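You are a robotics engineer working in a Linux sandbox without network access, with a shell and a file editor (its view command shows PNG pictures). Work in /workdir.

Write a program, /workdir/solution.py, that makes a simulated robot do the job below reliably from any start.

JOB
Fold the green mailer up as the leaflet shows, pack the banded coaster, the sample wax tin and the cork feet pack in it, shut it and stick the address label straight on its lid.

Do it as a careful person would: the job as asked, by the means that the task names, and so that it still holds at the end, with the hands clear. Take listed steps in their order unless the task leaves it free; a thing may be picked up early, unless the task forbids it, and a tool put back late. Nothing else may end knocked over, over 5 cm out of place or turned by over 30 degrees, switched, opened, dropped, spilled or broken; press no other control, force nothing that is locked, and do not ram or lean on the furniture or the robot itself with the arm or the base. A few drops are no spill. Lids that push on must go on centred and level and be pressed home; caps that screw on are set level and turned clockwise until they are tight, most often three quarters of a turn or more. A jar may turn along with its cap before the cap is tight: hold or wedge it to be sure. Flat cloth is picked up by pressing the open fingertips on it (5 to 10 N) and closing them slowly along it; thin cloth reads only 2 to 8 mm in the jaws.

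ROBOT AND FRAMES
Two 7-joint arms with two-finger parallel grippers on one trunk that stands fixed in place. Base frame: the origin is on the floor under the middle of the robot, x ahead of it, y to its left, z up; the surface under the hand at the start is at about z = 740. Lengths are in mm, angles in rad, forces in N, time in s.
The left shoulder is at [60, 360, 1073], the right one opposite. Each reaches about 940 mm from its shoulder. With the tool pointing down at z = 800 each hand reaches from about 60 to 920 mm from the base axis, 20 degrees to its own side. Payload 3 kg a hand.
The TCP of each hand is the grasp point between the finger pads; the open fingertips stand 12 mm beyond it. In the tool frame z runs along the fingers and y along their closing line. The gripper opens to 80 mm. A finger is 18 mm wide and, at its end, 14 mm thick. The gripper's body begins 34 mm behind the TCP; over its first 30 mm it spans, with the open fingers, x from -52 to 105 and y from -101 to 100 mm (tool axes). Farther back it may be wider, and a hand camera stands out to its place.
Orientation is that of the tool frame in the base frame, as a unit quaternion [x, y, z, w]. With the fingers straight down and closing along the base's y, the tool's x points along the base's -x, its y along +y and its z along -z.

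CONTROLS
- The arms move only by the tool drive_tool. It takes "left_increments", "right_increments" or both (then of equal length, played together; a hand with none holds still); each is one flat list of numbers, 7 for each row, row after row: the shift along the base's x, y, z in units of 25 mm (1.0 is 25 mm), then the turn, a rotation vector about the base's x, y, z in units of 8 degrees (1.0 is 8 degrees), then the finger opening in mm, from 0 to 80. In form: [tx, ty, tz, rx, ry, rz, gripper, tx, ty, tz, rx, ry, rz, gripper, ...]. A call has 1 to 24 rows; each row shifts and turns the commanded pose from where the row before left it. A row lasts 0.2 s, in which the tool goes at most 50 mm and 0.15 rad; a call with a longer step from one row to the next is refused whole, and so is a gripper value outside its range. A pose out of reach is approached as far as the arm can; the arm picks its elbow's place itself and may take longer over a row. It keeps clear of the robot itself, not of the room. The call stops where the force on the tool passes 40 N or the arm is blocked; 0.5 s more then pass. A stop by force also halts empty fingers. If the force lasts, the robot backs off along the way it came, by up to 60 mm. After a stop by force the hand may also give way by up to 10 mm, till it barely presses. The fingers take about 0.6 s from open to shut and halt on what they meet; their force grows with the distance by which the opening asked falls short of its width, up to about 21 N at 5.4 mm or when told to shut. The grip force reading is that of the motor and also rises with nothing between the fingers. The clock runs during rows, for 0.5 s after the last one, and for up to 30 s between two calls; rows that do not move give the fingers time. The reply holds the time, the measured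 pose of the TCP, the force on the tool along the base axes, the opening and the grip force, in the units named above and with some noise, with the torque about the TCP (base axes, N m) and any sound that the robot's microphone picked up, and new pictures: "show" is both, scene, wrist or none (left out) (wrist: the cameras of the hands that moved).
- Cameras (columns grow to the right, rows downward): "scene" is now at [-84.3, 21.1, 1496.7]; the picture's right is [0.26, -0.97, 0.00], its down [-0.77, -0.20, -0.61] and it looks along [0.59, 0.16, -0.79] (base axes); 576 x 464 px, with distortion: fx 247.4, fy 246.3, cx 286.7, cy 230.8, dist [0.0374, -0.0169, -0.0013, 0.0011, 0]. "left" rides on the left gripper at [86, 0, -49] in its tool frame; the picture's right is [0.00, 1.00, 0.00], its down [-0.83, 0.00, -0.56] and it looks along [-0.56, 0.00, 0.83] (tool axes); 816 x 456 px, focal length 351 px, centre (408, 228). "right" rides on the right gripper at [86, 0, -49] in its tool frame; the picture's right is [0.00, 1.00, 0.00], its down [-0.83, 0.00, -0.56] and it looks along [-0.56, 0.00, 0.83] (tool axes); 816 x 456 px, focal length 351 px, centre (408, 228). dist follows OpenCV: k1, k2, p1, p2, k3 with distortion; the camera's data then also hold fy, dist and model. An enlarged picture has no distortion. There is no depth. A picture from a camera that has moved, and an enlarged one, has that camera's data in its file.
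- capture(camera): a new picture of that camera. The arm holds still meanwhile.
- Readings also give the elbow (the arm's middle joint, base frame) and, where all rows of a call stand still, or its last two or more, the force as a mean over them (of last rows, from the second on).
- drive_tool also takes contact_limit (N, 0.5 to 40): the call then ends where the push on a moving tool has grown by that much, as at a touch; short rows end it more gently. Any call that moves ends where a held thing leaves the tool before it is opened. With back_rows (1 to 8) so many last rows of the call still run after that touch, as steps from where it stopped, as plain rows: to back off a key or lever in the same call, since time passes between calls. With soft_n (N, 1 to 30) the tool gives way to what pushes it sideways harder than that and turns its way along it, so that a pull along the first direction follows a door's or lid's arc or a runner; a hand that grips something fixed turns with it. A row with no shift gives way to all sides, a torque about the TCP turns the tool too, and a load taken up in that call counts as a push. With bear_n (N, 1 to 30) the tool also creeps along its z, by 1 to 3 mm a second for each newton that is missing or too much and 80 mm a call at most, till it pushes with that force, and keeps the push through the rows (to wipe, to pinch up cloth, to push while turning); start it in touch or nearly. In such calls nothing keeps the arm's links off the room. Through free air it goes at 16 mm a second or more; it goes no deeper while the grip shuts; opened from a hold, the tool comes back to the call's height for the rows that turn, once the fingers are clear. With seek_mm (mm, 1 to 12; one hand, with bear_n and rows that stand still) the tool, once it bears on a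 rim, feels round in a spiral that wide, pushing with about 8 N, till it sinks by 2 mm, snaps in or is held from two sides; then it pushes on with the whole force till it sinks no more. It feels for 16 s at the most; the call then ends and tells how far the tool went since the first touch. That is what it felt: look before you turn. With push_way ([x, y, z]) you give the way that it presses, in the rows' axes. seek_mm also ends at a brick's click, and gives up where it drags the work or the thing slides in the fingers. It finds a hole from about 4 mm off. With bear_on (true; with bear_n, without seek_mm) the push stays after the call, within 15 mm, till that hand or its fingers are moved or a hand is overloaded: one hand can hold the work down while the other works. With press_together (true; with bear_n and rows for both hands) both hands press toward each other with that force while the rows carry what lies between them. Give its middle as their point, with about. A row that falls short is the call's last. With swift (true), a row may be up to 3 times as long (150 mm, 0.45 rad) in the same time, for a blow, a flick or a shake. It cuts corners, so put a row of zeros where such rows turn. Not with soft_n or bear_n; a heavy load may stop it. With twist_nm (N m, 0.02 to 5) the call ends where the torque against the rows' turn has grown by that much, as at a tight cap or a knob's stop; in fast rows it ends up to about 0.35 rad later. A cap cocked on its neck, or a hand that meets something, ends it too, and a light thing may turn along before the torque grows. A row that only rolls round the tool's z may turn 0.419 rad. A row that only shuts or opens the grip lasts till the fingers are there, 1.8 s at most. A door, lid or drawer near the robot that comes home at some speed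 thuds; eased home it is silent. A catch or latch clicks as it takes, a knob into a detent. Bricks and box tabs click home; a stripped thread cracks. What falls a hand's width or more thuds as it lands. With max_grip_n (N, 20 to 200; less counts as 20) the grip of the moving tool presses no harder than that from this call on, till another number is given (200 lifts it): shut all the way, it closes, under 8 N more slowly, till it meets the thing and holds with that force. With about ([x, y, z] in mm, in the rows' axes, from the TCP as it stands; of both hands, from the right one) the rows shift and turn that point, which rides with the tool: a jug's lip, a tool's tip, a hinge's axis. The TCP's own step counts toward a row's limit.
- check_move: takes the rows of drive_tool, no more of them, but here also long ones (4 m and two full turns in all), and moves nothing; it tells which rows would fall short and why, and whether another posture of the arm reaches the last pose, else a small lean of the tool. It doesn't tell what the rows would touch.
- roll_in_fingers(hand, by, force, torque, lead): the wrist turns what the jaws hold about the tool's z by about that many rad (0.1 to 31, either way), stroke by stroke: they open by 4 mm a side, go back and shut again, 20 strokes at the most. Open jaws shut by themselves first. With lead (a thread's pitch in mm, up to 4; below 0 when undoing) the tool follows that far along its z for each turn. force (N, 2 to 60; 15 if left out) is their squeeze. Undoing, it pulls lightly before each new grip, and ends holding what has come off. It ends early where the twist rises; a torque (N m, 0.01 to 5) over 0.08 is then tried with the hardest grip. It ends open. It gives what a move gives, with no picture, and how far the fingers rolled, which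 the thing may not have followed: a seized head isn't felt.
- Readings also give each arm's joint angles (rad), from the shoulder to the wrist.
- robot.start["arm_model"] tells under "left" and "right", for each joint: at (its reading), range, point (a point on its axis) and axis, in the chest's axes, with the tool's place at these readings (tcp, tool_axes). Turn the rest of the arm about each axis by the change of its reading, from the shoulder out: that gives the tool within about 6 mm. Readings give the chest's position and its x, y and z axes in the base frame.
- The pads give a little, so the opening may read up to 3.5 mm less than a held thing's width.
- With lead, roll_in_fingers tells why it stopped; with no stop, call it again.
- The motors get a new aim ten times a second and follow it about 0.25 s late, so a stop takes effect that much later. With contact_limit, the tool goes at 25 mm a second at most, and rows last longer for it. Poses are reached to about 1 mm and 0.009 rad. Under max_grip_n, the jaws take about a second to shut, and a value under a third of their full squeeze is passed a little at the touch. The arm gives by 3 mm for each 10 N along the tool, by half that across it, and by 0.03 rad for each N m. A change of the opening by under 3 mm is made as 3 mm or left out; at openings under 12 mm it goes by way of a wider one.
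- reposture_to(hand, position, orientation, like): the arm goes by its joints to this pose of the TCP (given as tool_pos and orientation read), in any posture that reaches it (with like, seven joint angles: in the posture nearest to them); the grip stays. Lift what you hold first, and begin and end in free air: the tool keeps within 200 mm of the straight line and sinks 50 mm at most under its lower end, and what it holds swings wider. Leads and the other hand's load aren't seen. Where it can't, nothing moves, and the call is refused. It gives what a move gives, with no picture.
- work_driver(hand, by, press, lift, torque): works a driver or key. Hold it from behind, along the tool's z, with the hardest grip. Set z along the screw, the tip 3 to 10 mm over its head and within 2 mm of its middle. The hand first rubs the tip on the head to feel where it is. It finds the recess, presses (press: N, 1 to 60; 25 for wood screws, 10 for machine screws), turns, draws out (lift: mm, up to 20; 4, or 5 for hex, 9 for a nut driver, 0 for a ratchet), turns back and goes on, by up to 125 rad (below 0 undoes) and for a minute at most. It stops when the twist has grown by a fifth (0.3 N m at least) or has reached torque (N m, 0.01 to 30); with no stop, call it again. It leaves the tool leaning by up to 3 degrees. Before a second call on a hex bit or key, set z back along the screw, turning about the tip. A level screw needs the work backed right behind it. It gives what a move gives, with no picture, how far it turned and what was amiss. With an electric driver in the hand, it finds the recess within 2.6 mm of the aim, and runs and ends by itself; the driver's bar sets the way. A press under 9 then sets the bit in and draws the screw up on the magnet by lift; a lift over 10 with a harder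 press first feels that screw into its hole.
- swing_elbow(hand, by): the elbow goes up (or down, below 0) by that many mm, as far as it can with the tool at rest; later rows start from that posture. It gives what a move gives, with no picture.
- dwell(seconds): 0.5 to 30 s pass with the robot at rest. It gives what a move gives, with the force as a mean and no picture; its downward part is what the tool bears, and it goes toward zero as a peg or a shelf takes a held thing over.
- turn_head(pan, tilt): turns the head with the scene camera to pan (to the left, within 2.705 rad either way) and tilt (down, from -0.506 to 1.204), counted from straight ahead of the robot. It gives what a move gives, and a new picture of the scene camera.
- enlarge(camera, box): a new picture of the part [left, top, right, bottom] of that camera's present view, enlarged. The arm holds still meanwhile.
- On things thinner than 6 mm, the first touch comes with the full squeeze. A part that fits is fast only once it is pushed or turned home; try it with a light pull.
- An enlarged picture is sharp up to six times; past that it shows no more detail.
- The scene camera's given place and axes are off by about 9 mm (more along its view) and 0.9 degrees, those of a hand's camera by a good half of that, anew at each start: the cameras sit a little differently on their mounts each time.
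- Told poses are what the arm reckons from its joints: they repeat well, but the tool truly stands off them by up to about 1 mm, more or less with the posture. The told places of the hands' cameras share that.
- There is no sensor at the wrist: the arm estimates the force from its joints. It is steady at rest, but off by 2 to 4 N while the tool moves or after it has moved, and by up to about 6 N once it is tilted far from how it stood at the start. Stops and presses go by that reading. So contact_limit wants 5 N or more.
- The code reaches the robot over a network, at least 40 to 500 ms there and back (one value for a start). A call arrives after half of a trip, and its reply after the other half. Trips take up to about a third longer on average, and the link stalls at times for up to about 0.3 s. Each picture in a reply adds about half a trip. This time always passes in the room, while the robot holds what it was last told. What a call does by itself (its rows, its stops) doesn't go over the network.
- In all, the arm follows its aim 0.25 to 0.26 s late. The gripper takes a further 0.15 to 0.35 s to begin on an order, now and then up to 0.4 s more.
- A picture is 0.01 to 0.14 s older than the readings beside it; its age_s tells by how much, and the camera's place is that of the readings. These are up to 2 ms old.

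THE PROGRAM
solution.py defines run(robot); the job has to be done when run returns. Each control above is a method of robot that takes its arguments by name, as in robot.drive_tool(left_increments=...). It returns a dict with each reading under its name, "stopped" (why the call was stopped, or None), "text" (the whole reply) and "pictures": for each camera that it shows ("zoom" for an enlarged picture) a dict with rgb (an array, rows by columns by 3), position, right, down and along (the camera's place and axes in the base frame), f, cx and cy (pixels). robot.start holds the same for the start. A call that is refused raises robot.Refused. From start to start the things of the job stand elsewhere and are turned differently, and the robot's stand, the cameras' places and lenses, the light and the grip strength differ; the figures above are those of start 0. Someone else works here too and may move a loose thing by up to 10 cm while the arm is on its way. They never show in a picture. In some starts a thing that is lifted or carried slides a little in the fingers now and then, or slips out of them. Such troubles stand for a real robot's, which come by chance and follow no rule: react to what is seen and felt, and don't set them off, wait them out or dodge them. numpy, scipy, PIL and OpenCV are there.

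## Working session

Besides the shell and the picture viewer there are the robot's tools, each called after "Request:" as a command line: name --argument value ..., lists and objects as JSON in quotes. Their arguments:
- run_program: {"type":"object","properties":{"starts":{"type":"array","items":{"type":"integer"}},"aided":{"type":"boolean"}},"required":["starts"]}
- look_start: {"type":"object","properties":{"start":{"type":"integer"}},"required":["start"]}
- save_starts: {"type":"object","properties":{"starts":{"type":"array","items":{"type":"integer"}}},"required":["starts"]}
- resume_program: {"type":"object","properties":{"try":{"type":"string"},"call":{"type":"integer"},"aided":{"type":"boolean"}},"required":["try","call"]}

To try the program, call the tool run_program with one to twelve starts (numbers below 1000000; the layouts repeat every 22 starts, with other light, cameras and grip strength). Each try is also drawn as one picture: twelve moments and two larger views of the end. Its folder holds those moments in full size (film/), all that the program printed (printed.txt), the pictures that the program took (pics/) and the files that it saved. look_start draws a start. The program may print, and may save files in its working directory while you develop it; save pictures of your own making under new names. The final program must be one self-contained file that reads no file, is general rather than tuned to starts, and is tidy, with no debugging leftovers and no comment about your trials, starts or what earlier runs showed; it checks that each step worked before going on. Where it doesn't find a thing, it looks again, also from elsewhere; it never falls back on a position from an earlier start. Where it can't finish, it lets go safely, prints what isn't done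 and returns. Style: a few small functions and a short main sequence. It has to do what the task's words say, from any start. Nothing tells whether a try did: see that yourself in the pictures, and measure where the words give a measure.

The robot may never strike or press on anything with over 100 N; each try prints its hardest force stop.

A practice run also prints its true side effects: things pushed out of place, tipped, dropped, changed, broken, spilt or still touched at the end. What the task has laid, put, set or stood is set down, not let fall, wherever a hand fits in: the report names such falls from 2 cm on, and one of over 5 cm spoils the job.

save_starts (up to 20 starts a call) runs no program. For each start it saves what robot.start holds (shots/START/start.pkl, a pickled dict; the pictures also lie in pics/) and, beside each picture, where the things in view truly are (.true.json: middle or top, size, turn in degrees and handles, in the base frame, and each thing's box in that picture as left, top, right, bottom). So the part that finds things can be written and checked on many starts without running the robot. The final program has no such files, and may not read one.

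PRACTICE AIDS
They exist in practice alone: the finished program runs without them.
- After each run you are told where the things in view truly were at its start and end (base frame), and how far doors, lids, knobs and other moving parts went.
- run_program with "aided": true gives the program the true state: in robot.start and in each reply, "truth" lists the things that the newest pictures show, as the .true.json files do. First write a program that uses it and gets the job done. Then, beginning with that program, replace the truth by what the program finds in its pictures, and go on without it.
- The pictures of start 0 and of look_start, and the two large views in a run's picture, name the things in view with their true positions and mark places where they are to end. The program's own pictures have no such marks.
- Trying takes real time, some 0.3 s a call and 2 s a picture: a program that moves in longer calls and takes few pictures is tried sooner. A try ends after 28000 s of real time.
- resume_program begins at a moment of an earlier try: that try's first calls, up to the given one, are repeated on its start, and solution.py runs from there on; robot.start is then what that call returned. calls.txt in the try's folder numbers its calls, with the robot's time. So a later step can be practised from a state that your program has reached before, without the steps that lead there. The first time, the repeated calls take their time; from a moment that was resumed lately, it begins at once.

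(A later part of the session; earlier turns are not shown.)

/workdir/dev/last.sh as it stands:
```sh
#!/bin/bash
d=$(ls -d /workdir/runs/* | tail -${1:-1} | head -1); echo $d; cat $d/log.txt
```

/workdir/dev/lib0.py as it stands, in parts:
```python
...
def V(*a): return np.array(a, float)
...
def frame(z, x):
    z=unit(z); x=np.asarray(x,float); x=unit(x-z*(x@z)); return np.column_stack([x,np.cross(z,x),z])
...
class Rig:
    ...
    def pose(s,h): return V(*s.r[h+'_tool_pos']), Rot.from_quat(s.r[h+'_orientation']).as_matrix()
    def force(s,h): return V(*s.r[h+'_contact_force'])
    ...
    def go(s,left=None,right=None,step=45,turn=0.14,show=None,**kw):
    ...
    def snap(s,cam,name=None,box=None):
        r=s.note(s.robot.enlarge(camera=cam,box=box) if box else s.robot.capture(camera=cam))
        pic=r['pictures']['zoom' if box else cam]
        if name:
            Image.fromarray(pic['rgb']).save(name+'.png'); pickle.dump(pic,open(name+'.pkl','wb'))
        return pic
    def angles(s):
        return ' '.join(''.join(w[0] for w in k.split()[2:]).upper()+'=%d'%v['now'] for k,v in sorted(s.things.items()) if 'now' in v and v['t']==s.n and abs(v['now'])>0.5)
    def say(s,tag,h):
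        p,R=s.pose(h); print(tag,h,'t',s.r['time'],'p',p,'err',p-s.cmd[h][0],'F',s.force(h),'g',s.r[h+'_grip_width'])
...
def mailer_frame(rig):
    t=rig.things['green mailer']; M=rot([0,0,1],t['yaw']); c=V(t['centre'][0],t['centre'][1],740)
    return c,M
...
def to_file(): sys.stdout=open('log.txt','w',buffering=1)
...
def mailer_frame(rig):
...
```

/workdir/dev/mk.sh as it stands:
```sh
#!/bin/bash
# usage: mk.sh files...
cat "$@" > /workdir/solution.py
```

View /workdir/start0/pics/000_scene.png

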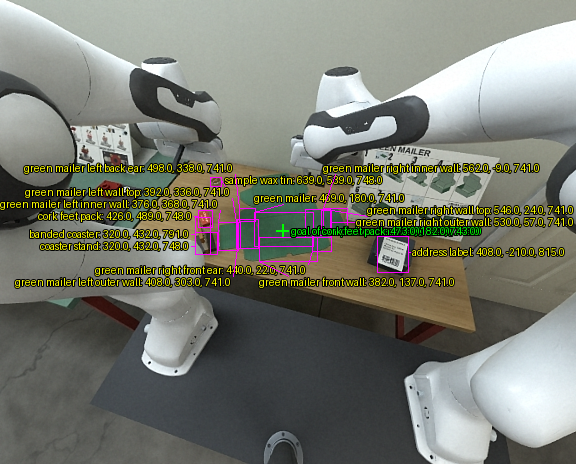

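View /workdir/pics/leaf.png

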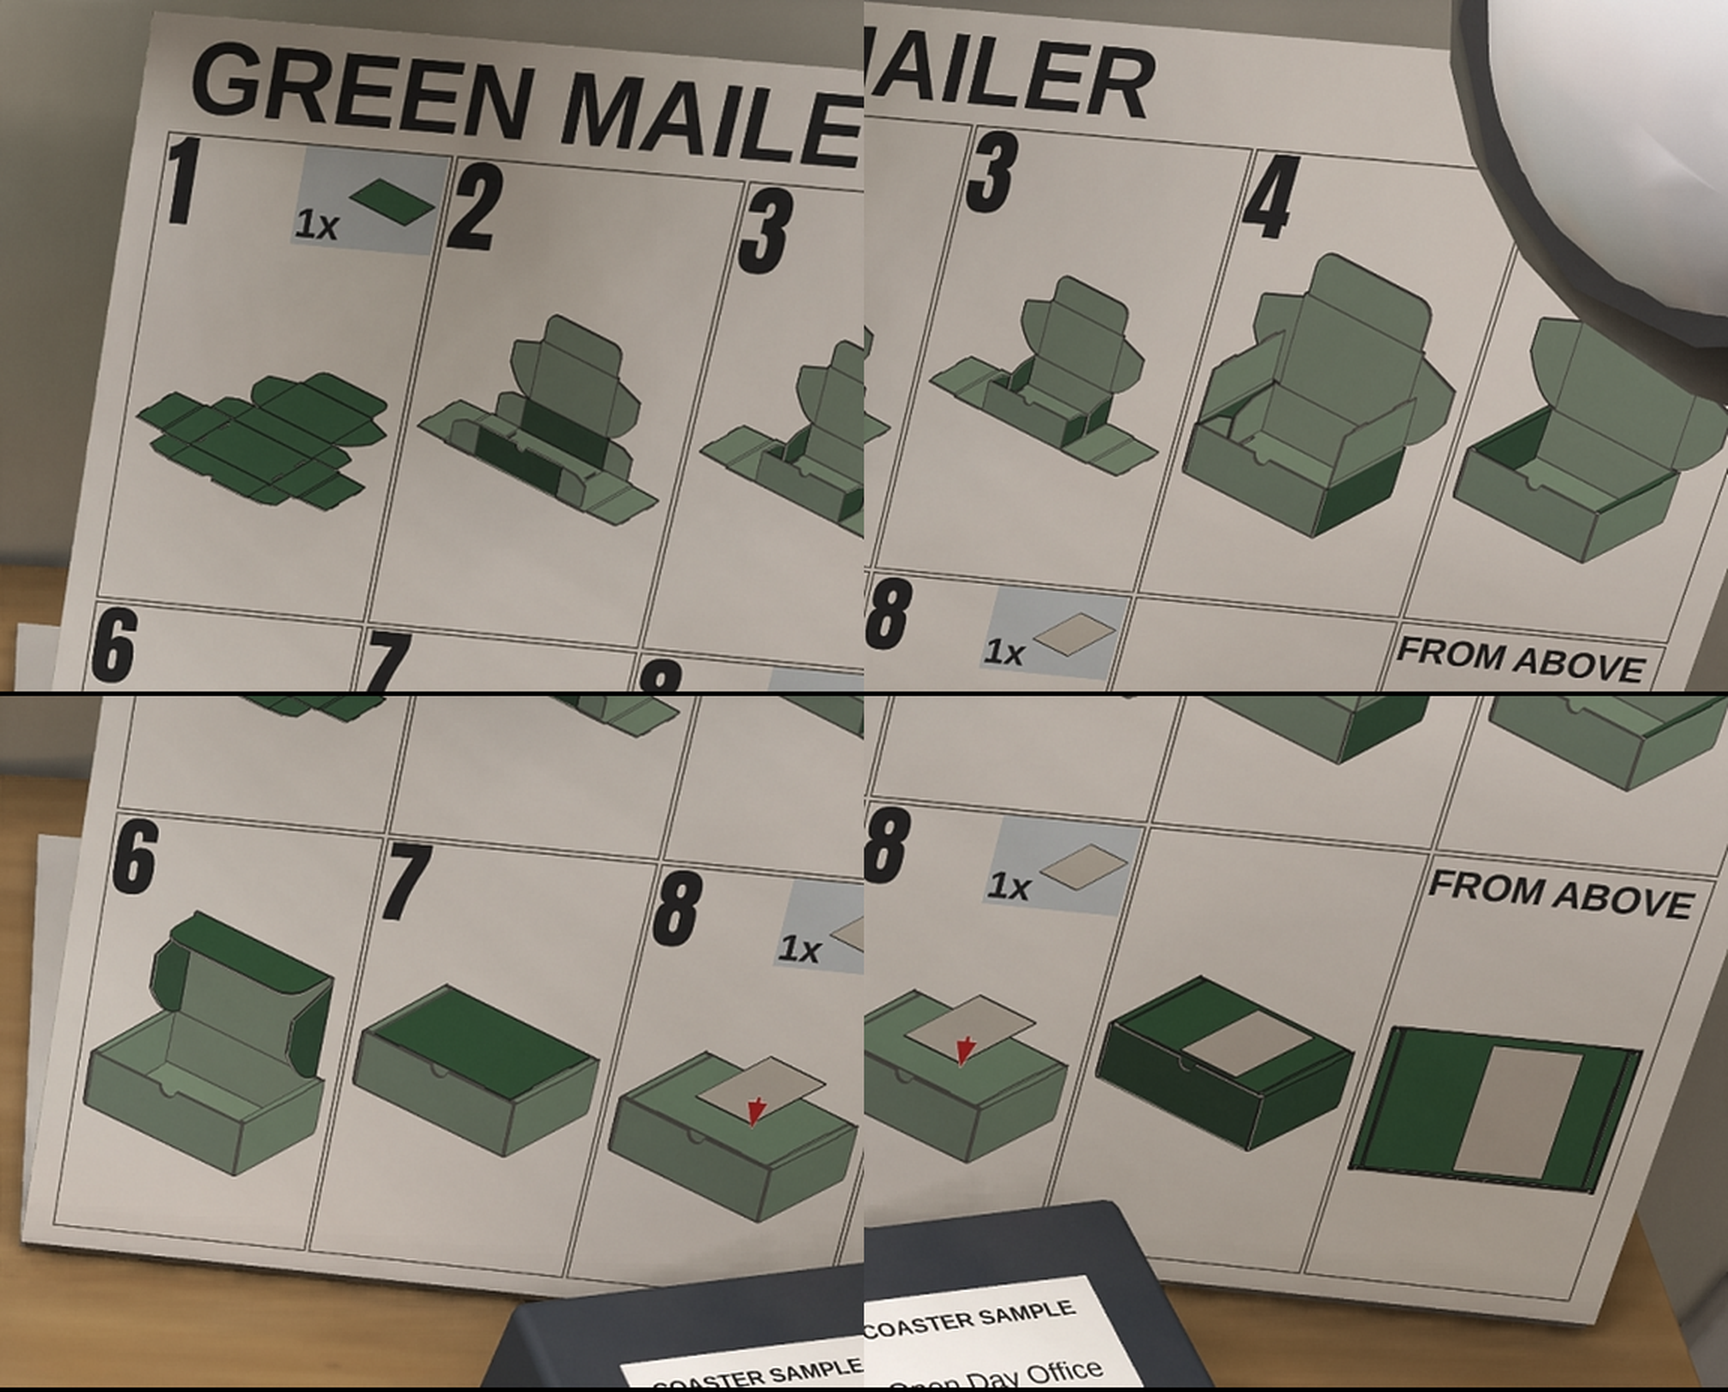

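View /workdir/pics/rect.png

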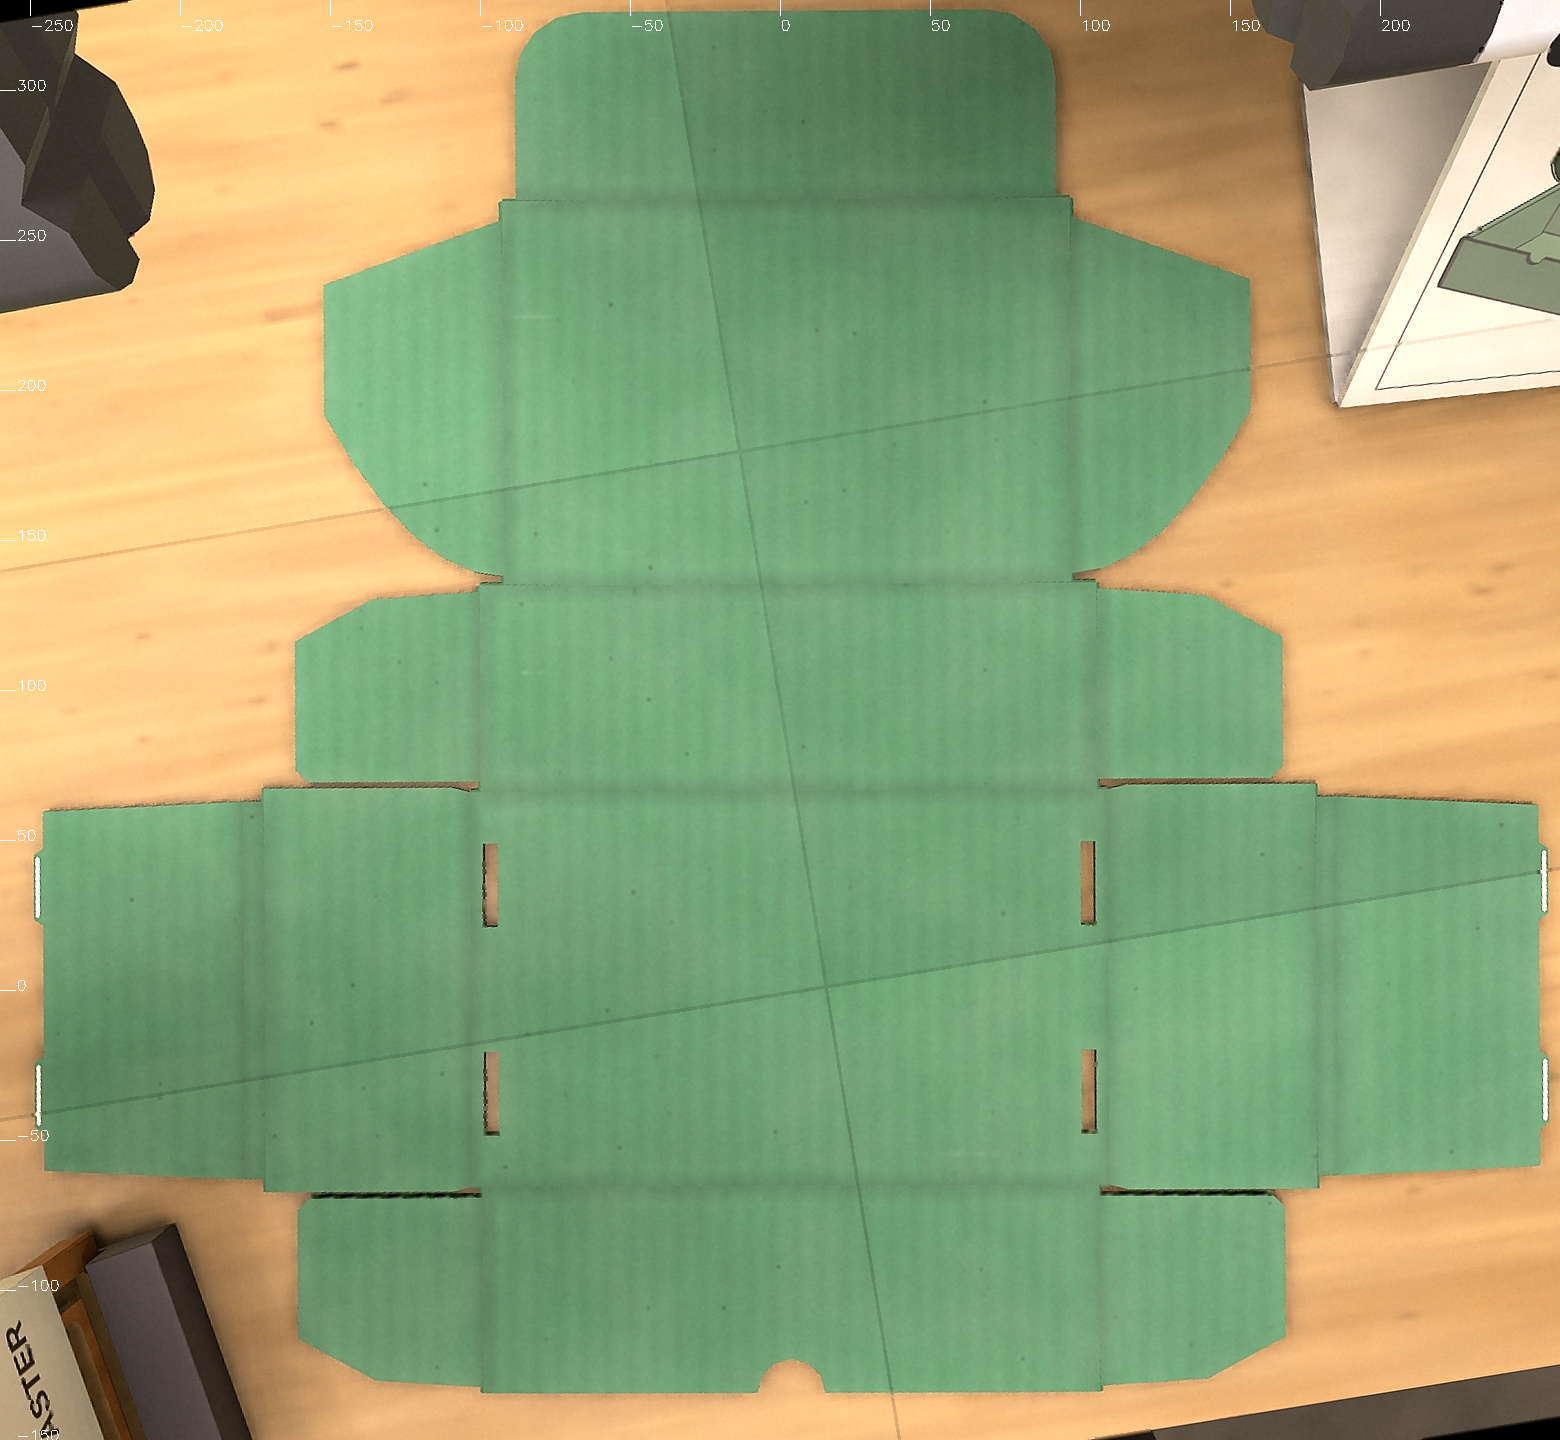

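```bash
cd /workdir; cat dev/e3.py; python3 - <<'E'
import json
for i in range(12):
    d=json.load(open(f'shots/{i}/pics/000_scene.true.json'))
    print(i,' | '.join(f"{t['name'].split()[-1]} {[int(x) for x in t['centre'][:2]]} {int(t['yaw'])} {[int(x) for x in t['size']]}" for t in d['things'] if 'size' in t and 'centre' in t))
E
cat runs/019_start1/calls.txt | head -5; python3 - <<'E'
import pickle
s=pickle.load(open('/workdir/shots/0/start.pkl','rb'))
print(s['arm_model'])
E
```

```text
def run(robot):
    to_file()
    g=Rig(robot)
    F={}
    def upd(): F['c'],F['M']=mailer_frame(g)
    upd()
    W=lambda *a: F['c']+F['M']@V(*a)
    def P(tip,z,x,grip=0,off=(0,0,12)):
        R=F['M']@frame(z,x); return (W(*tip)-R@V(*off),R,grip)
    def look(tag):
        g.snap('scene'); t=g.things['green mailer']
        print('   ',tag,g.angles(),t['centre'],t['yaw'],t['tilt'],'F',F['M'].T@g.force('right'),'L',F['M'].T@g.force('left'), 'err',F['M'].T@(g.pose('right')[0]-g.cmd['right'][0]))
    zl=[0.57,0,-0.82]
    hold=lambda h:P((-25,0,h),zl,[1,0,0],80,(-9,0,12))
    g.go(right=[P((125,-143,250),[0,0,-1],[0,-1,0])]); g.go(right=[P((120,-110,60),[0,0,-1],[1,0,0])]); g.go(left=[hold(120)])
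    g.go(left=[hold(10)])
    g.go(left=[hold(4)],step=3); g.go(left=[(None,)]*3,bear_n=20,push_way=[0,0,-1],bear_on=True)
    L=66.4
    def arc(a,press,dz=0): 
        a=np.radians(a); return P((60,-63.8-(L-press)*np.cos(a),(L-press)*np.sin(a)+dz),z,x,grip,off)
    z,x,grip,off=[0,0,-1],[1,0,0],0,(0,-14,12)
    press=3
    g.go(right=[arc(0,-4,30)]); g.go(right=[arc(0,-4,6)]); g.go(right=[arc(0,-4,1)],step=2); g.say('down','right')
    g.go(right=[arc(0,press,1)],step=1.5,bear_n=2); look('push')
    for a in (4,8,16,24,32,40,50,60):
        g.go(right=[arc(a,press+a/20,1.5)],step=5); look(a)
    g.go(right=[arc(60,-10)],step=5); look('rel')
    def push(a,h):
        a=np.radians(a); return P((60,-63.8-h/np.tan(a)-1.5,h+1.5),z,x,grip,off)
    if g.things['green mailer front wall']['now']<15: return
    back=P((60,-150,50),z,x,grip,off)
    g.go(right=[P((60,-150,70),z,x,grip,off),P((60,-150,10),z,x,grip,off),P((60,-110,30),z,x,grip,off)],step=10)
    for a in (70,90,110,125):
        g.go(right=[push(a,45)],step=10); look(('push',a))
        g.go(right=[back],step=10); look('rel')
    g.note(robot.dwell(seconds=20)); look('20 s')
0 mailer [469, 180] -64 [206, 128, 3] | coaster [320, 432] -90 [95, 95, 12] | tin [639, 539] -21 [44, 44, 16] | pack [426, 489] -139 [70, 36, 16] | label [408, -210] -100 [76, 114, 0] | stand [320, 432] -54 [60, 80, 16]
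1 mailer [410, 85] -99 [206, 128, 3] | coaster [322, 318] -90 [95, 95, 12] | tin [341, 425] -175 [44, 44, 16] | pack [503, 432] 126 [70, 36, 16] | label [426, -325] -77 [76, 114, 0] | stand [322, 318] -80 [60, 80, 16] | leaflet [650, -335] -94 [420, 193, 265]
2 mailer [491, 54] -98 [206, 128, 3] | coaster [525, 348] -90 [95, 95, 12] | tin [662, 256] -100 [44, 44, 16] | pack [572, 501] 42 [70, 36, 16] | label [445, -299] -97 [76, 114, 0] | stand [525, 348] -113 [60, 80, 16]
3 mailer [497, -46] -65 [206, 128, 3] | coaster [434, 243] -90 [95, 95, 12] | tin [462, 342] -66 [44, 44, 16] | pack [631, 312] -113 [70, 36, 16] | label [555, -417] -112 [76, 114, 0] | stand [434, 243] -110 [60, 80, 16] | feeder [579, -427] -112 [120, 118, 75]
4 mailer [387, 52] -81 [206, 128, 3] | coaster [392, 388] -90 [95, 95, 12] | tin [553, 413] 11 [44, 44, 16] | pack [515, 297] 0 [70, 36, 16] | label [443, -343] -120 [76, 114, 0] | stand [392, 388] -64 [60, 80, 16]
5 mailer [527, -107] -69 [206, 128, 3] | coaster [553, 321] -90 [95, 95, 12] | tin [553, 146] 117 [44, 44, 16] | pack [635, 195] -90 [70, 36, 16] | label [499, -471] -102 [76, 114, 0] | stand [553, 321] -91 [60, 80, 16]
6 mailer [411, 77] -110 [206, 128, 3] | coaster [441, 392] 0 [95, 95, 12] | tin [311, 281] 62 [44, 44, 16] | pack [730, 258] -16 [70, 36, 16] | label [445, -346] -95 [76, 114, 0] | stand [441, 392] -77 [60, 80, 16]
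7 mailer [489, 59] -64 [206, 128, 3] | coaster [512, 380] -90 [95, 95, 12] | tin [748, 360] -171 [44, 44, 16] | pack [472, 540] 27 [70, 36, 16] | label [499, -302] -59 [76, 114, 0] | stand [512, 380] -91 [60, 80, 16] | feeder [522, -289] -59 [120, 118, 75]
8 mailer [521, -11] -75 [206, 128, 3] | coaster [477, 285] 0 [95, 95, 12] | tin [613, 237] -112 [44, 44, 16] | pack [812, 240] 109 [70, 36, 16] | label [443, -394] -124 [76, 114, 0] | stand [477, 285] -102 [60, 80, 16] | leaflet [757, -406] -93 [420, 193, 265]
9 mailer [404, 36] -80 [206, 128, 3] | coaster [400, 398] -90 [95, 95, 12] | tin [706, 224] 0 [44, 44, 16] | pack [719, 389] 110 [70, 36, 16] | label [516, -325] -77 [76, 114, 0] | stand [400, 398] -97 [60, 80, 16]
10 mailer [556, -48] -72 [206, 128, 3] | coaster [490, 275] -90 [95, 95, 12] | tin [720, 340] 175 [44, 44, 16] | pack [725, 265] -153 [70, 36, 16] | label [527, -386] -78 [76, 114, 0] | stand [490, 275] -84 [60, 80, 16] | feeder [552, -380] -78 [120, 118, 75]
11 mailer [512, -67] -75 [206, 128, 3] | coaster [560, 291] -90 [95, 95, 12] | tin [700, 229] 117 [44, 44, 16] | pack [837, 168] -4 [70, 36, 16] | label [531, -405] -114 [76, 114, 0] | stand [560, 291] -66 [60, 80, 16] | feeder [555, -416] -114 [120, 118, 75]
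1 3.3 s drive_tool
2 7.1 s drive_tool
3 10.1 s drive_tool
4 11.2 s drive_tool
5 12.2 s drive_tool
{'left': {'at': [-0.23998, -0.46914, 0.03508, 2.70578, 0.02059, 0.90495, -0.22009], 'range': [[-2.86234, 2.86234], [-1.72788, 1.72788], [-2.86234, 2.86234], [0.10472, 3.03687], [-2.86234, 2.86234], [-0.57596, 3.12414], [-3.64774, 2.07694]], 'point': [[60.0, 360.0, 0.0], [60.0, 360.0, 0.0], [-78.8, 326.0, 281.9], [-6.6, 340.7, 319.1], [338.0, 416.5, 146.7], [338.0, 416.5, 146.7], [423.9, 435.8, 39.7]], 'axis': [[0.0, 0.0, -1.0], [-0.2377, 0.9713, 0.0], [0.4391, 0.1074, -0.892], [-0.2071, 0.9782, 0.0159], [-0.7671, -0.1724, 0.6179], [-0.2195, 0.9756, -0.0003], [0.0001, 0.0003, 1.0]], 'slides': [False, False, False, False, False, False, False], 'tcp': [423.8, 435.7, -60.3], 'tool_axes': [[-1.0, -0.0013, 0.0001], [-0.0013, 1.0, -0.0003], [-0.0001, -0.0003, -1.0]]}, 'right': {'at': [0.69761, 0.18867, 0.08203, 1.98461, -0.02094, 0.96866, 0.78645], 'range': [[-2.86234, 2.86234], [-1.72788, 1.72788], [-2.86234, 2.86234], [0.10472, 3.03687], [-2.86234, 2.86234], [-0.57596, 3.12414], [-3.64774, 2.07694]], 'point': [[60.0, -360.0, 0.0], [60.0, -360.0, 0.0], [105.4, -321.9, 310.4], [163.0, -264.9, 295.0], [420.0, -8.2, 145.6], [420.0, -8.2, 145.6], [482.2, 54.2, 38.6]], 'axis': [[0.0, 0.0, 1.0], [-0.6424, 0.7664, 0.0], [0.1437, 0.1205, 0.9823], [-0.7019, 0.7121, 0.0154], [0.5809, 0.5849, -0.5661], [-0.7104, 0.7038, -0.0019], [0.0017, -0.001, -1.0]], 'slides': [False, False, False, False, False, False, False], 'tcp': [482.3, 54.1, -61.4], 'tool_axes': [[-1.0, -0.0036, -0.0017], [-0.0036, 1.0, -0.001], [0.0017, -0.001, -1.0]]}}
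```

```bash
cd /workdir; cat > dev/e6.py <<'E'
def run(robot):
    to_file()
    g=Rig(robot)
    F={}
    def upd(): F['c'],F['M']=mailer_frame(g)
    upd()
    W=lambda *a: F['c']+F['M']@V(*a)
    def P(tip,z,x,grip=0,off=(0,0,12)):
        R=F['M']@frame(z,x); return (W(*tip)-R@V(*off),R,grip)
    def look(tag):
        g.snap('scene'); t=g.things['green mailer']
        print('   ',tag,g.angles(),t['centre'],t['yaw'],t['tilt'],'F',F['M'].T@g.force('right'),'L',F['M'].T@g.force('left'), 'err',F['M'].T@(g.pose('right')[0]-g.cmd['right'][0]))
    zl=[0.57,0,-0.82]
    hold=lambda h:P((-25,0,h),zl,[1,0,0],80,(-9,0,12))
    g.go(right=[P((125,-143,250),[0,0,-1],[0,-1,0])]); g.go(right=[P((60,-140,60),[0,0,-1],[0,-1,0])]); g.go(left=[hold(120)])
    g.go(left=[hold(10)])
    g.go(left=[hold(4)],step=3); g.go(left=[(None,)]*3,bear_n=25,push_way=[0,0,-1],bear_on=True)
    L=66.4
    def arc(a,press,dz=0): 
        a=np.radians(a); return P((50,-63.8-(L-press)*np.cos(a),(L-press)*np.sin(a)+dz),z,x,grip,off)
    for tilt,press in ((20,2),(20,5),(0,6)):
        print('variant',tilt,press)
        t=np.radians(tilt)
        z,x,grip,off=[0,np.sin(t),-np.cos(t)],[0,-1,0],0,(-9*np.sign(tilt+1)*(-1 if tilt else 1),0,12)
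        off=(-9,0,12)
        dz=18*np.sin(t)
        g.go(right=[arc(0,-6,30)]); g.go(right=[arc(0,-6,6+dz)]); g.go(right=[arc(0,-6,1+dz)],step=2); g.say('down','right')
        g.go(right=[arc(0,press,1+dz)],step=1.5,bear_n=2); look('push')
        for a in (4,8,16,24):
            g.go(right=[arc(a,press,1.5+dz)],step=5); look(a)
        g.go(right=[arc(24,-20)],step=5); look('rel'); upd()
        g.cmd['right']=g.pose('right')
E
dev/mk.sh dev/lib0.py dev/e6.py
```

```text
(no output)
```

```bash
cd /workdir; cat > dev/e6.py <<'E'
def run(robot):
    to_file()
    g=Rig(robot)
    F={}
    def upd(): F['c'],F['M']=mailer_frame(g)
    upd()
    W=lambda *a: F['c']+F['M']@V(*a)
    def P(tip,z,x,grip=0,off=(0,0,12)):
        R=F['M']@frame(z,x); return (W(*tip)-R@V(*off),R,grip)
    def look(tag):
        g.snap('scene'); t=g.things['green mailer']
        print('   ',tag,g.angles(),t['centre'],t['yaw'],t['tilt'],'F',F['M'].T@g.force('right'),'L',F['M'].T@g.force('left'), 'err',F['M'].T@(g.pose('right')[0]-g.cmd['right'][0]))
    zl=[0.57,0,-0.82]
    hold=lambda h:P((-25,0,h),zl,[1,0,0],80,(-9,0,12))
    g.go(right=[P((125,-143,250),[0,0,-1],[0,-1,0])]); g.go(right=[P((120,-110,60),[0,0,-1],[1,0,0],80)]); g.go(left=[hold(120)])
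    g.go(left=[hold(10)])
    g.go(left=[hold(4)],step=3); g.go(left=[(None,)]*3,bear_n=25,push_way=[0,0,-1],bear_on=True)
    L=66.4
    def arc(a,press,dz=0): 
        a=np.radians(a); return P((70,-63.8-(L-press)*np.cos(a),(L-press)*np.sin(a)+dz),z,x,grip,off)
    for tilt,press in ((3,3),(3,6),(3,9)):
        print('variant',tilt,press)
        t=np.radians(tilt)
        z,x,grip,off=[0,np.sin(t),-np.cos(t)],[1,0,0],80,(0,40,12)
        dz=14*np.sin(t)
        g.go(right=[arc(0,-6,30)]); g.go(right=[arc(0,-6,6+dz)]); g.go(right=[arc(0,-6,1+dz)],step=2); g.say('down','right')
        g.go(right=[arc(0,press,1+dz)],step=1.5,bear_n=2); look('push')
        for a in (4,8,16,24):
            g.go(right=[arc(a,press,1+dz)],step=5); look(a)
        if g.things['green mailer front wall']['now']>15: break
        g.go(right=[arc(24,-20)],step=5); look('rel'); upd()
        g.cmd['right']=g.pose('right')
    for a in (32,40,50,60):
        g.go(right=[arc(a,press,1+dz)],step=5); look(a)
    def push(a,h):
        a=np.radians(a); return P((70,-63.8-h/np.tan(a)-1.5,h+1.5),z,x,grip,off)
    back=P((70,-125,45),z,x,grip,off)
    for a in (70,80,90,100,110,120):
        g.go(right=[push(a,45)],step=10); look(('push',a))
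        g.go(right=[back],step=10); look('rel')
E
dev/mk.sh dev/lib0.py dev/e6.py
```

```text
(no output)
```

Request:
run_program --starts '[1]' --aided true

```text
start 1: the program ran to its end; ended at 78 s after 83 calls; force stops 1, the hardest at 40 N; side effects: pk box is still touched; picture: runs/020_start1/film.png
truly, at the start (base frame, mm): green mailer middle [410.0, 85.0, 741.0], turned -99.0 degrees; banded coaster middle [322.0, 318.0, 791.0], turned -90.0 degrees; green mailer inside top [414.0, 84.0, 743.0], turned -99.0 degrees; sample wax tin middle [341.0, 425.0, 748.0], turned -175.0 degrees; cork feet pack middle [503.0, 432.0, 748.0], turned 126.0 degrees; address label middle [426.0, -325.0, 815.0], turned -77.0 degrees; green mailer left inner wall middle [443.0, 292.0, 741.0], turned to 0.0 degrees (shut 90.0, open 0.0); green mailer left wall top middle [437.0, 257.0, 741.0], turned to 0.0 degrees (shut 90.0, open 0.0); coaster stand middle [322.0, 318.0, 748.0], turned -80.0 degrees; green mailer tuck flap middle [693.0, 40.0, 741.0], turned to -0.0 degrees (shut 90.0, open 0.0); green mailer right lid wing middle [584.0, -61.0, 741.0], turned to 0.0 degrees (shut 90.0, open 0.0); green mailer left outer wall middle [432.0, 220.0, 741.0], turned to 0.0 degrees (shut 90.0, open 0.0); green mailer lid middle [601.0, 55.0, 741.0], turned to -0.0 degrees (shut 90.0, open 0.0); green mailer left front ear middle [335.0, 227.0, 741.0], turned to -0.0 degrees (shut 90.0, open 0.0); green mailer left back ear middle [525.0, 197.0, 741.0], turned to 0.0 degrees (shut 90.0, open 0.0); mailer leaflet middle [650.0, -335.0, 873.0], turned -94.0 degrees
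truly, at the end (base frame, mm): green mailer middle [419.0, 85.0, 741.0], turned -95.0 degrees; banded coaster middle [322.0, 318.0, 791.0], turned -90.0 degrees; green mailer inside top [423.0, 85.0, 743.0], turned -95.0 degrees; sample wax tin middle [341.0, 425.0, 748.0], turned -175.0 degrees; cork feet pack middle [503.0, 432.0, 748.0], turned 126.0 degrees; address label middle [426.0, -325.0, 815.0], turned -77.0 degrees; green mailer right front ear middle [312.0, -35.0, 742.0], turned to 0.0 degrees (shut 90.0, open 0.0); green mailer front wall middle [322.0, 93.0, 742.0], turned to 0.1 degrees (shut 90.0, open 0.0); green mailer back wall middle [516.0, 77.0, 741.0], turned to -0.0 degrees (shut 90.0, open 0.0); green mailer left outer wall middle [430.0, 222.0, 742.0], turned to 0.0 degrees (shut 90.0, open 0.0); green mailer right outer wall middle [407.0, -51.0, 742.0], turned to 0.0 degrees (shut 90.0, open 0.0); green mailer left front ear middle [334.0, 222.0, 742.0], turned to 0.0 degrees (shut 90.0, open 0.0); green mailer left back ear middle [526.0, 206.0, 742.0], turned to 0.0 degrees (shut 90.0, open 0.0); green mailer left wall top middle [433.0, 259.0, 742.0], turned to -0.0 degrees (shut 90.0, open 0.0); green mailer right inner wall middle [401.0, -124.0, 742.0], turned to -0.0 degrees (shut 90.0, open 0.0); green mailer right back ear middle [504.0, -51.0, 742.0], turned to 0.0 degrees (shut 90.0, open 0.0)
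truly, parts that move: green mailer left inner wall turns from 90 (shut) to 0 (open) degrees: 0 at the start, 0 to 0 on the way, -0 at the end; green mailer left wall top turns from 90 (shut) to 0 (open) degrees: 0 at the start, 0 to 0 on the way, -0 at the end; green mailer tuck flap turns from 90 (shut) to 0 (open) degrees: -0 at the start, -0 to -0 on the way, -0 at the end; green mailer right lid wing turns from 90 (shut) to 0 (open) degrees: 0 at the start, 0 to 0 on the way, 0 at the end; green mailer left outer wall turns from 90 (shut) to 0 (open) degrees: 0 at the start, 0 to 0 on the way, 0 at the end; green mailer lid turns from 90 (shut) to 0 (open) degrees: -0 at the start, -0 to -0 on the way, 0 at the end; green mailer left front ear turns from 90 (shut) to 0 (open) degrees: -0 at the start, -0 to -0 on the way, 0 at the end; green mailer left back ear turns from 90 (shut) to 0 (open) degrees: 0 at the start, 0 to 0 on the way, 0 at the end
```

```bash
cd /workdir; dev/last.sh
```

```text
/workdir/runs/020_start1
variant 3 3
down right t 15.6 p [303.1  31.  756.3] err [-0.1 -0.2  0.5] F [-2.3  0.4  2.1] g 79.7
    push  [410.0, 85.0, 741.0] -99.0 0 F [-1.4  0.2  2.4] L [-1.3 -6.1 26.3] err [-0.2  1.   1.7]
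    4  [410.0, 85.0, 741.0] -99.0 0 F [-0.4 -1.4  3.1] L [-1.2 -5.7 25.3] err [0.1 0.6 1.3]
    8  [410.0, 85.0, 741.0] -99.0 0 F [ 0.  -0.1 -0.3] L [-1.3 -5.6 25.4] err [0.  1.2 1.1]
    16  [410.0, 85.0, 741.0] -99.0 0 F [ 0.  -2.   0.6] L [-1.2 -5.6 25.8] err [-0.4  1.2  1.2]
    24  [410.0, 85.0, 741.0] -99.0 0 F [-1.5 -0.8  0.7] L [-1.5 -5.6 26. ] err [0.  0.8 1.4]
    rel  [410.0, 85.0, 741.0] -99.0 0 F [-0.4  1.4  1.6] L [-1.5 -5.5 25.5] err [-0.4  1.1  1.1]
variant 3 6
down right t 26.3 p [303.5  30.6 756.1] err [-0.2 -0.5  0.3] F [0.  0.1 4.2] g 79.7
STOP stopped in row 9 (left hand): the force on the tool passed its limit at 40 N (the readings are from after the stop); the commanded pose is now the measured one
    push  [413.0, 85.0, 741.0] -98.0 0 F [ 0.5 -0.2  1.8] L [-1.5 -0.8  4.1] err [0. 0. 0.]
    4  [413.0, 85.0, 741.0] -98.0 0 F [-0.1 -0.8  1.4] L [-1.2 -0.8  4.1] err [ 0.3 -1.3 -0.2]
    8  [413.0, 85.0, 741.0] -98.0 0 F [ 0.2 -0.6  0. ] L [-1.2 -0.7  4.4] err [ 0.2 -0.9 -0. ]
    16  [413.0, 85.0, 741.0] -98.0 0 F [ 0.9 -0.5  0.7] L [-1.8 -0.7  4.5] err [-0.3 -2.1  0.2]
    24  [413.0, 85.0, 741.0] -98.0 0 F [-0.1 -1.1  1.7] L [-1.3 -0.7  4.5] err [ 0.4 -1.5  0.1]
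    rel  [413.0, 85.0, 741.0] -98.0 0 F [-0.7  0.2  0.9] L [-1.5 -0.6  4.6] err [-0.1 -2.  -0. ]
variant 3 9
down right t 38.6 p [307.6  28.9 755.9] err [ 0.2 -0.3  0.1] F [1.2 1.  3.6] g 79.7
    push  [421.0, 84.0, 741.0] -95.0 0 F [ 1.  -3.5  3. ] L [-1.2  0.2  4.3] err [0.4 1.1 0.8]
    4  [421.0, 84.0, 741.0] -95.0 0 F [0.1 0.1 0.8] L [-1.2  0.2  4.3] err [0.6 1.  1.5]
    8  [421.0, 84.0, 741.0] -95.0 0 F [-0.4 -0.1 -0.6] L [-1.2  0.1  4.2] err [0.6 0.5 1.5]
    16  [421.0, 84.0, 741.0] -95.0 0 F [ 0.7 -2.2  0. ] L [-1.5 -0.   4.4] err [1.  1.1 1.6]
    24  [421.0, 84.0, 741.0] -95.0 0 F [ 0.8 -0.2  1. ] L [-1.2  0.1  4.4] err [0.3 1.1 1.1]
    rel  [421.0, 84.0, 741.0] -95.0 0 F [-0.7  1.7  1.1] L [-1.1  0.   4.3] err [0.6 0.8 1.3]
    32  [421.0, 84.0, 741.0] -95.0 0 F [ 0.  -0.2  2.9] L [-1.  -0.4  5.1] err [-0.7  0.3 -0.6]
    40  [421.0, 84.0, 741.0] -95.0 0 F [ 1.3 -2.4  2.2] L [-1.3  0.2  4.1] err [-0.5  0.7 -0. ]
    50  [421.0, 84.0, 741.0] -95.0 0 F [ 0.2 -0.1  1.5] L [-1.   0.1  4.2] err [-0.8 -0.1 -0.1]
    60  [421.0, 84.0, 741.0] -95.0 0 F [ 0.6 -1.5  2.3] L [-1.3 -0.5  5.2] err [-0.2  0.3 -0. ]
    ('push', 70)  [421.0, 84.0, 741.0] -95.0 0 F [-0.9 -2.1  3. ] L [-1.4 -0.5  5.2] err [-0.6 -0.   0. ]
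    rel  [421.0, 84.0, 741.0] -95.0 0 F [-0.8  0.4  2.8] L [-1.2  0.1  4. ] err [-0.3  0.6 -0.3]
    ('push', 80)  [421.0, 84.0, 741.0] -95.0 0 F [-0.4 -6.6  1.6] L [-0.2  1.   4.8] err [-0.5 -0.8 -0.4]
    rel  [421.0, 84.0, 741.0] -95.0 0 F [2.  1.  1.1] L [-0.8  0.6  3.8] err [-0.5  0.1  0.1]
    ('push', 90)  [422.0, 85.0, 741.0] -95.0 0 F [  2.5 -12.6   1.2] L [-0.6  8.4  4.6] err [-0.7 -3.1 -0.6]
    rel  [421.0, 85.0, 741.0] -95.0 0 F [ 0.2 -0.3  2.6] L [-0.8  0.3  3.6] err [-0.4  0.7  0.3]
    ('push', 100)  [423.0, 86.0, 741.0] -95.0 0 F [  1.5 -19.1   1.8] L [ 0.1 14.4  4.6] err [-1.2 -6.2  0.2]
    rel  [420.0, 85.0, 741.0] -95.0 0 F [1.5 0.9 0.5] L [-1.6 -0.   4.3] err [0.1 0.4 0.3]
    ('push', 110)  [424.0, 87.0, 741.0] -95.0 0 F [  4.6 -27.7   5.8] L [-0.1 22.8  6.7] err [-2.3 -8.5  0.6]
    rel  [420.0, 85.0, 741.0] -95.0 0 F [0.8 0.5 0.7] L [-1.  -0.2  3.6] err [-0.4  0.5 -0.2]
    ('push', 120)  [424.0, 88.0, 741.0] -95.0 0 F [  4.5 -32.    6.6] L [-1.9 30.6  5.3] err [ -2.8 -12.1   1.1]
    rel  [419.0, 85.0, 741.0] -95.0 0 F [-0.5  2.7  2.9] L [-0.7 -0.1  1.5] err [-0.7  0.  -0.9]
```

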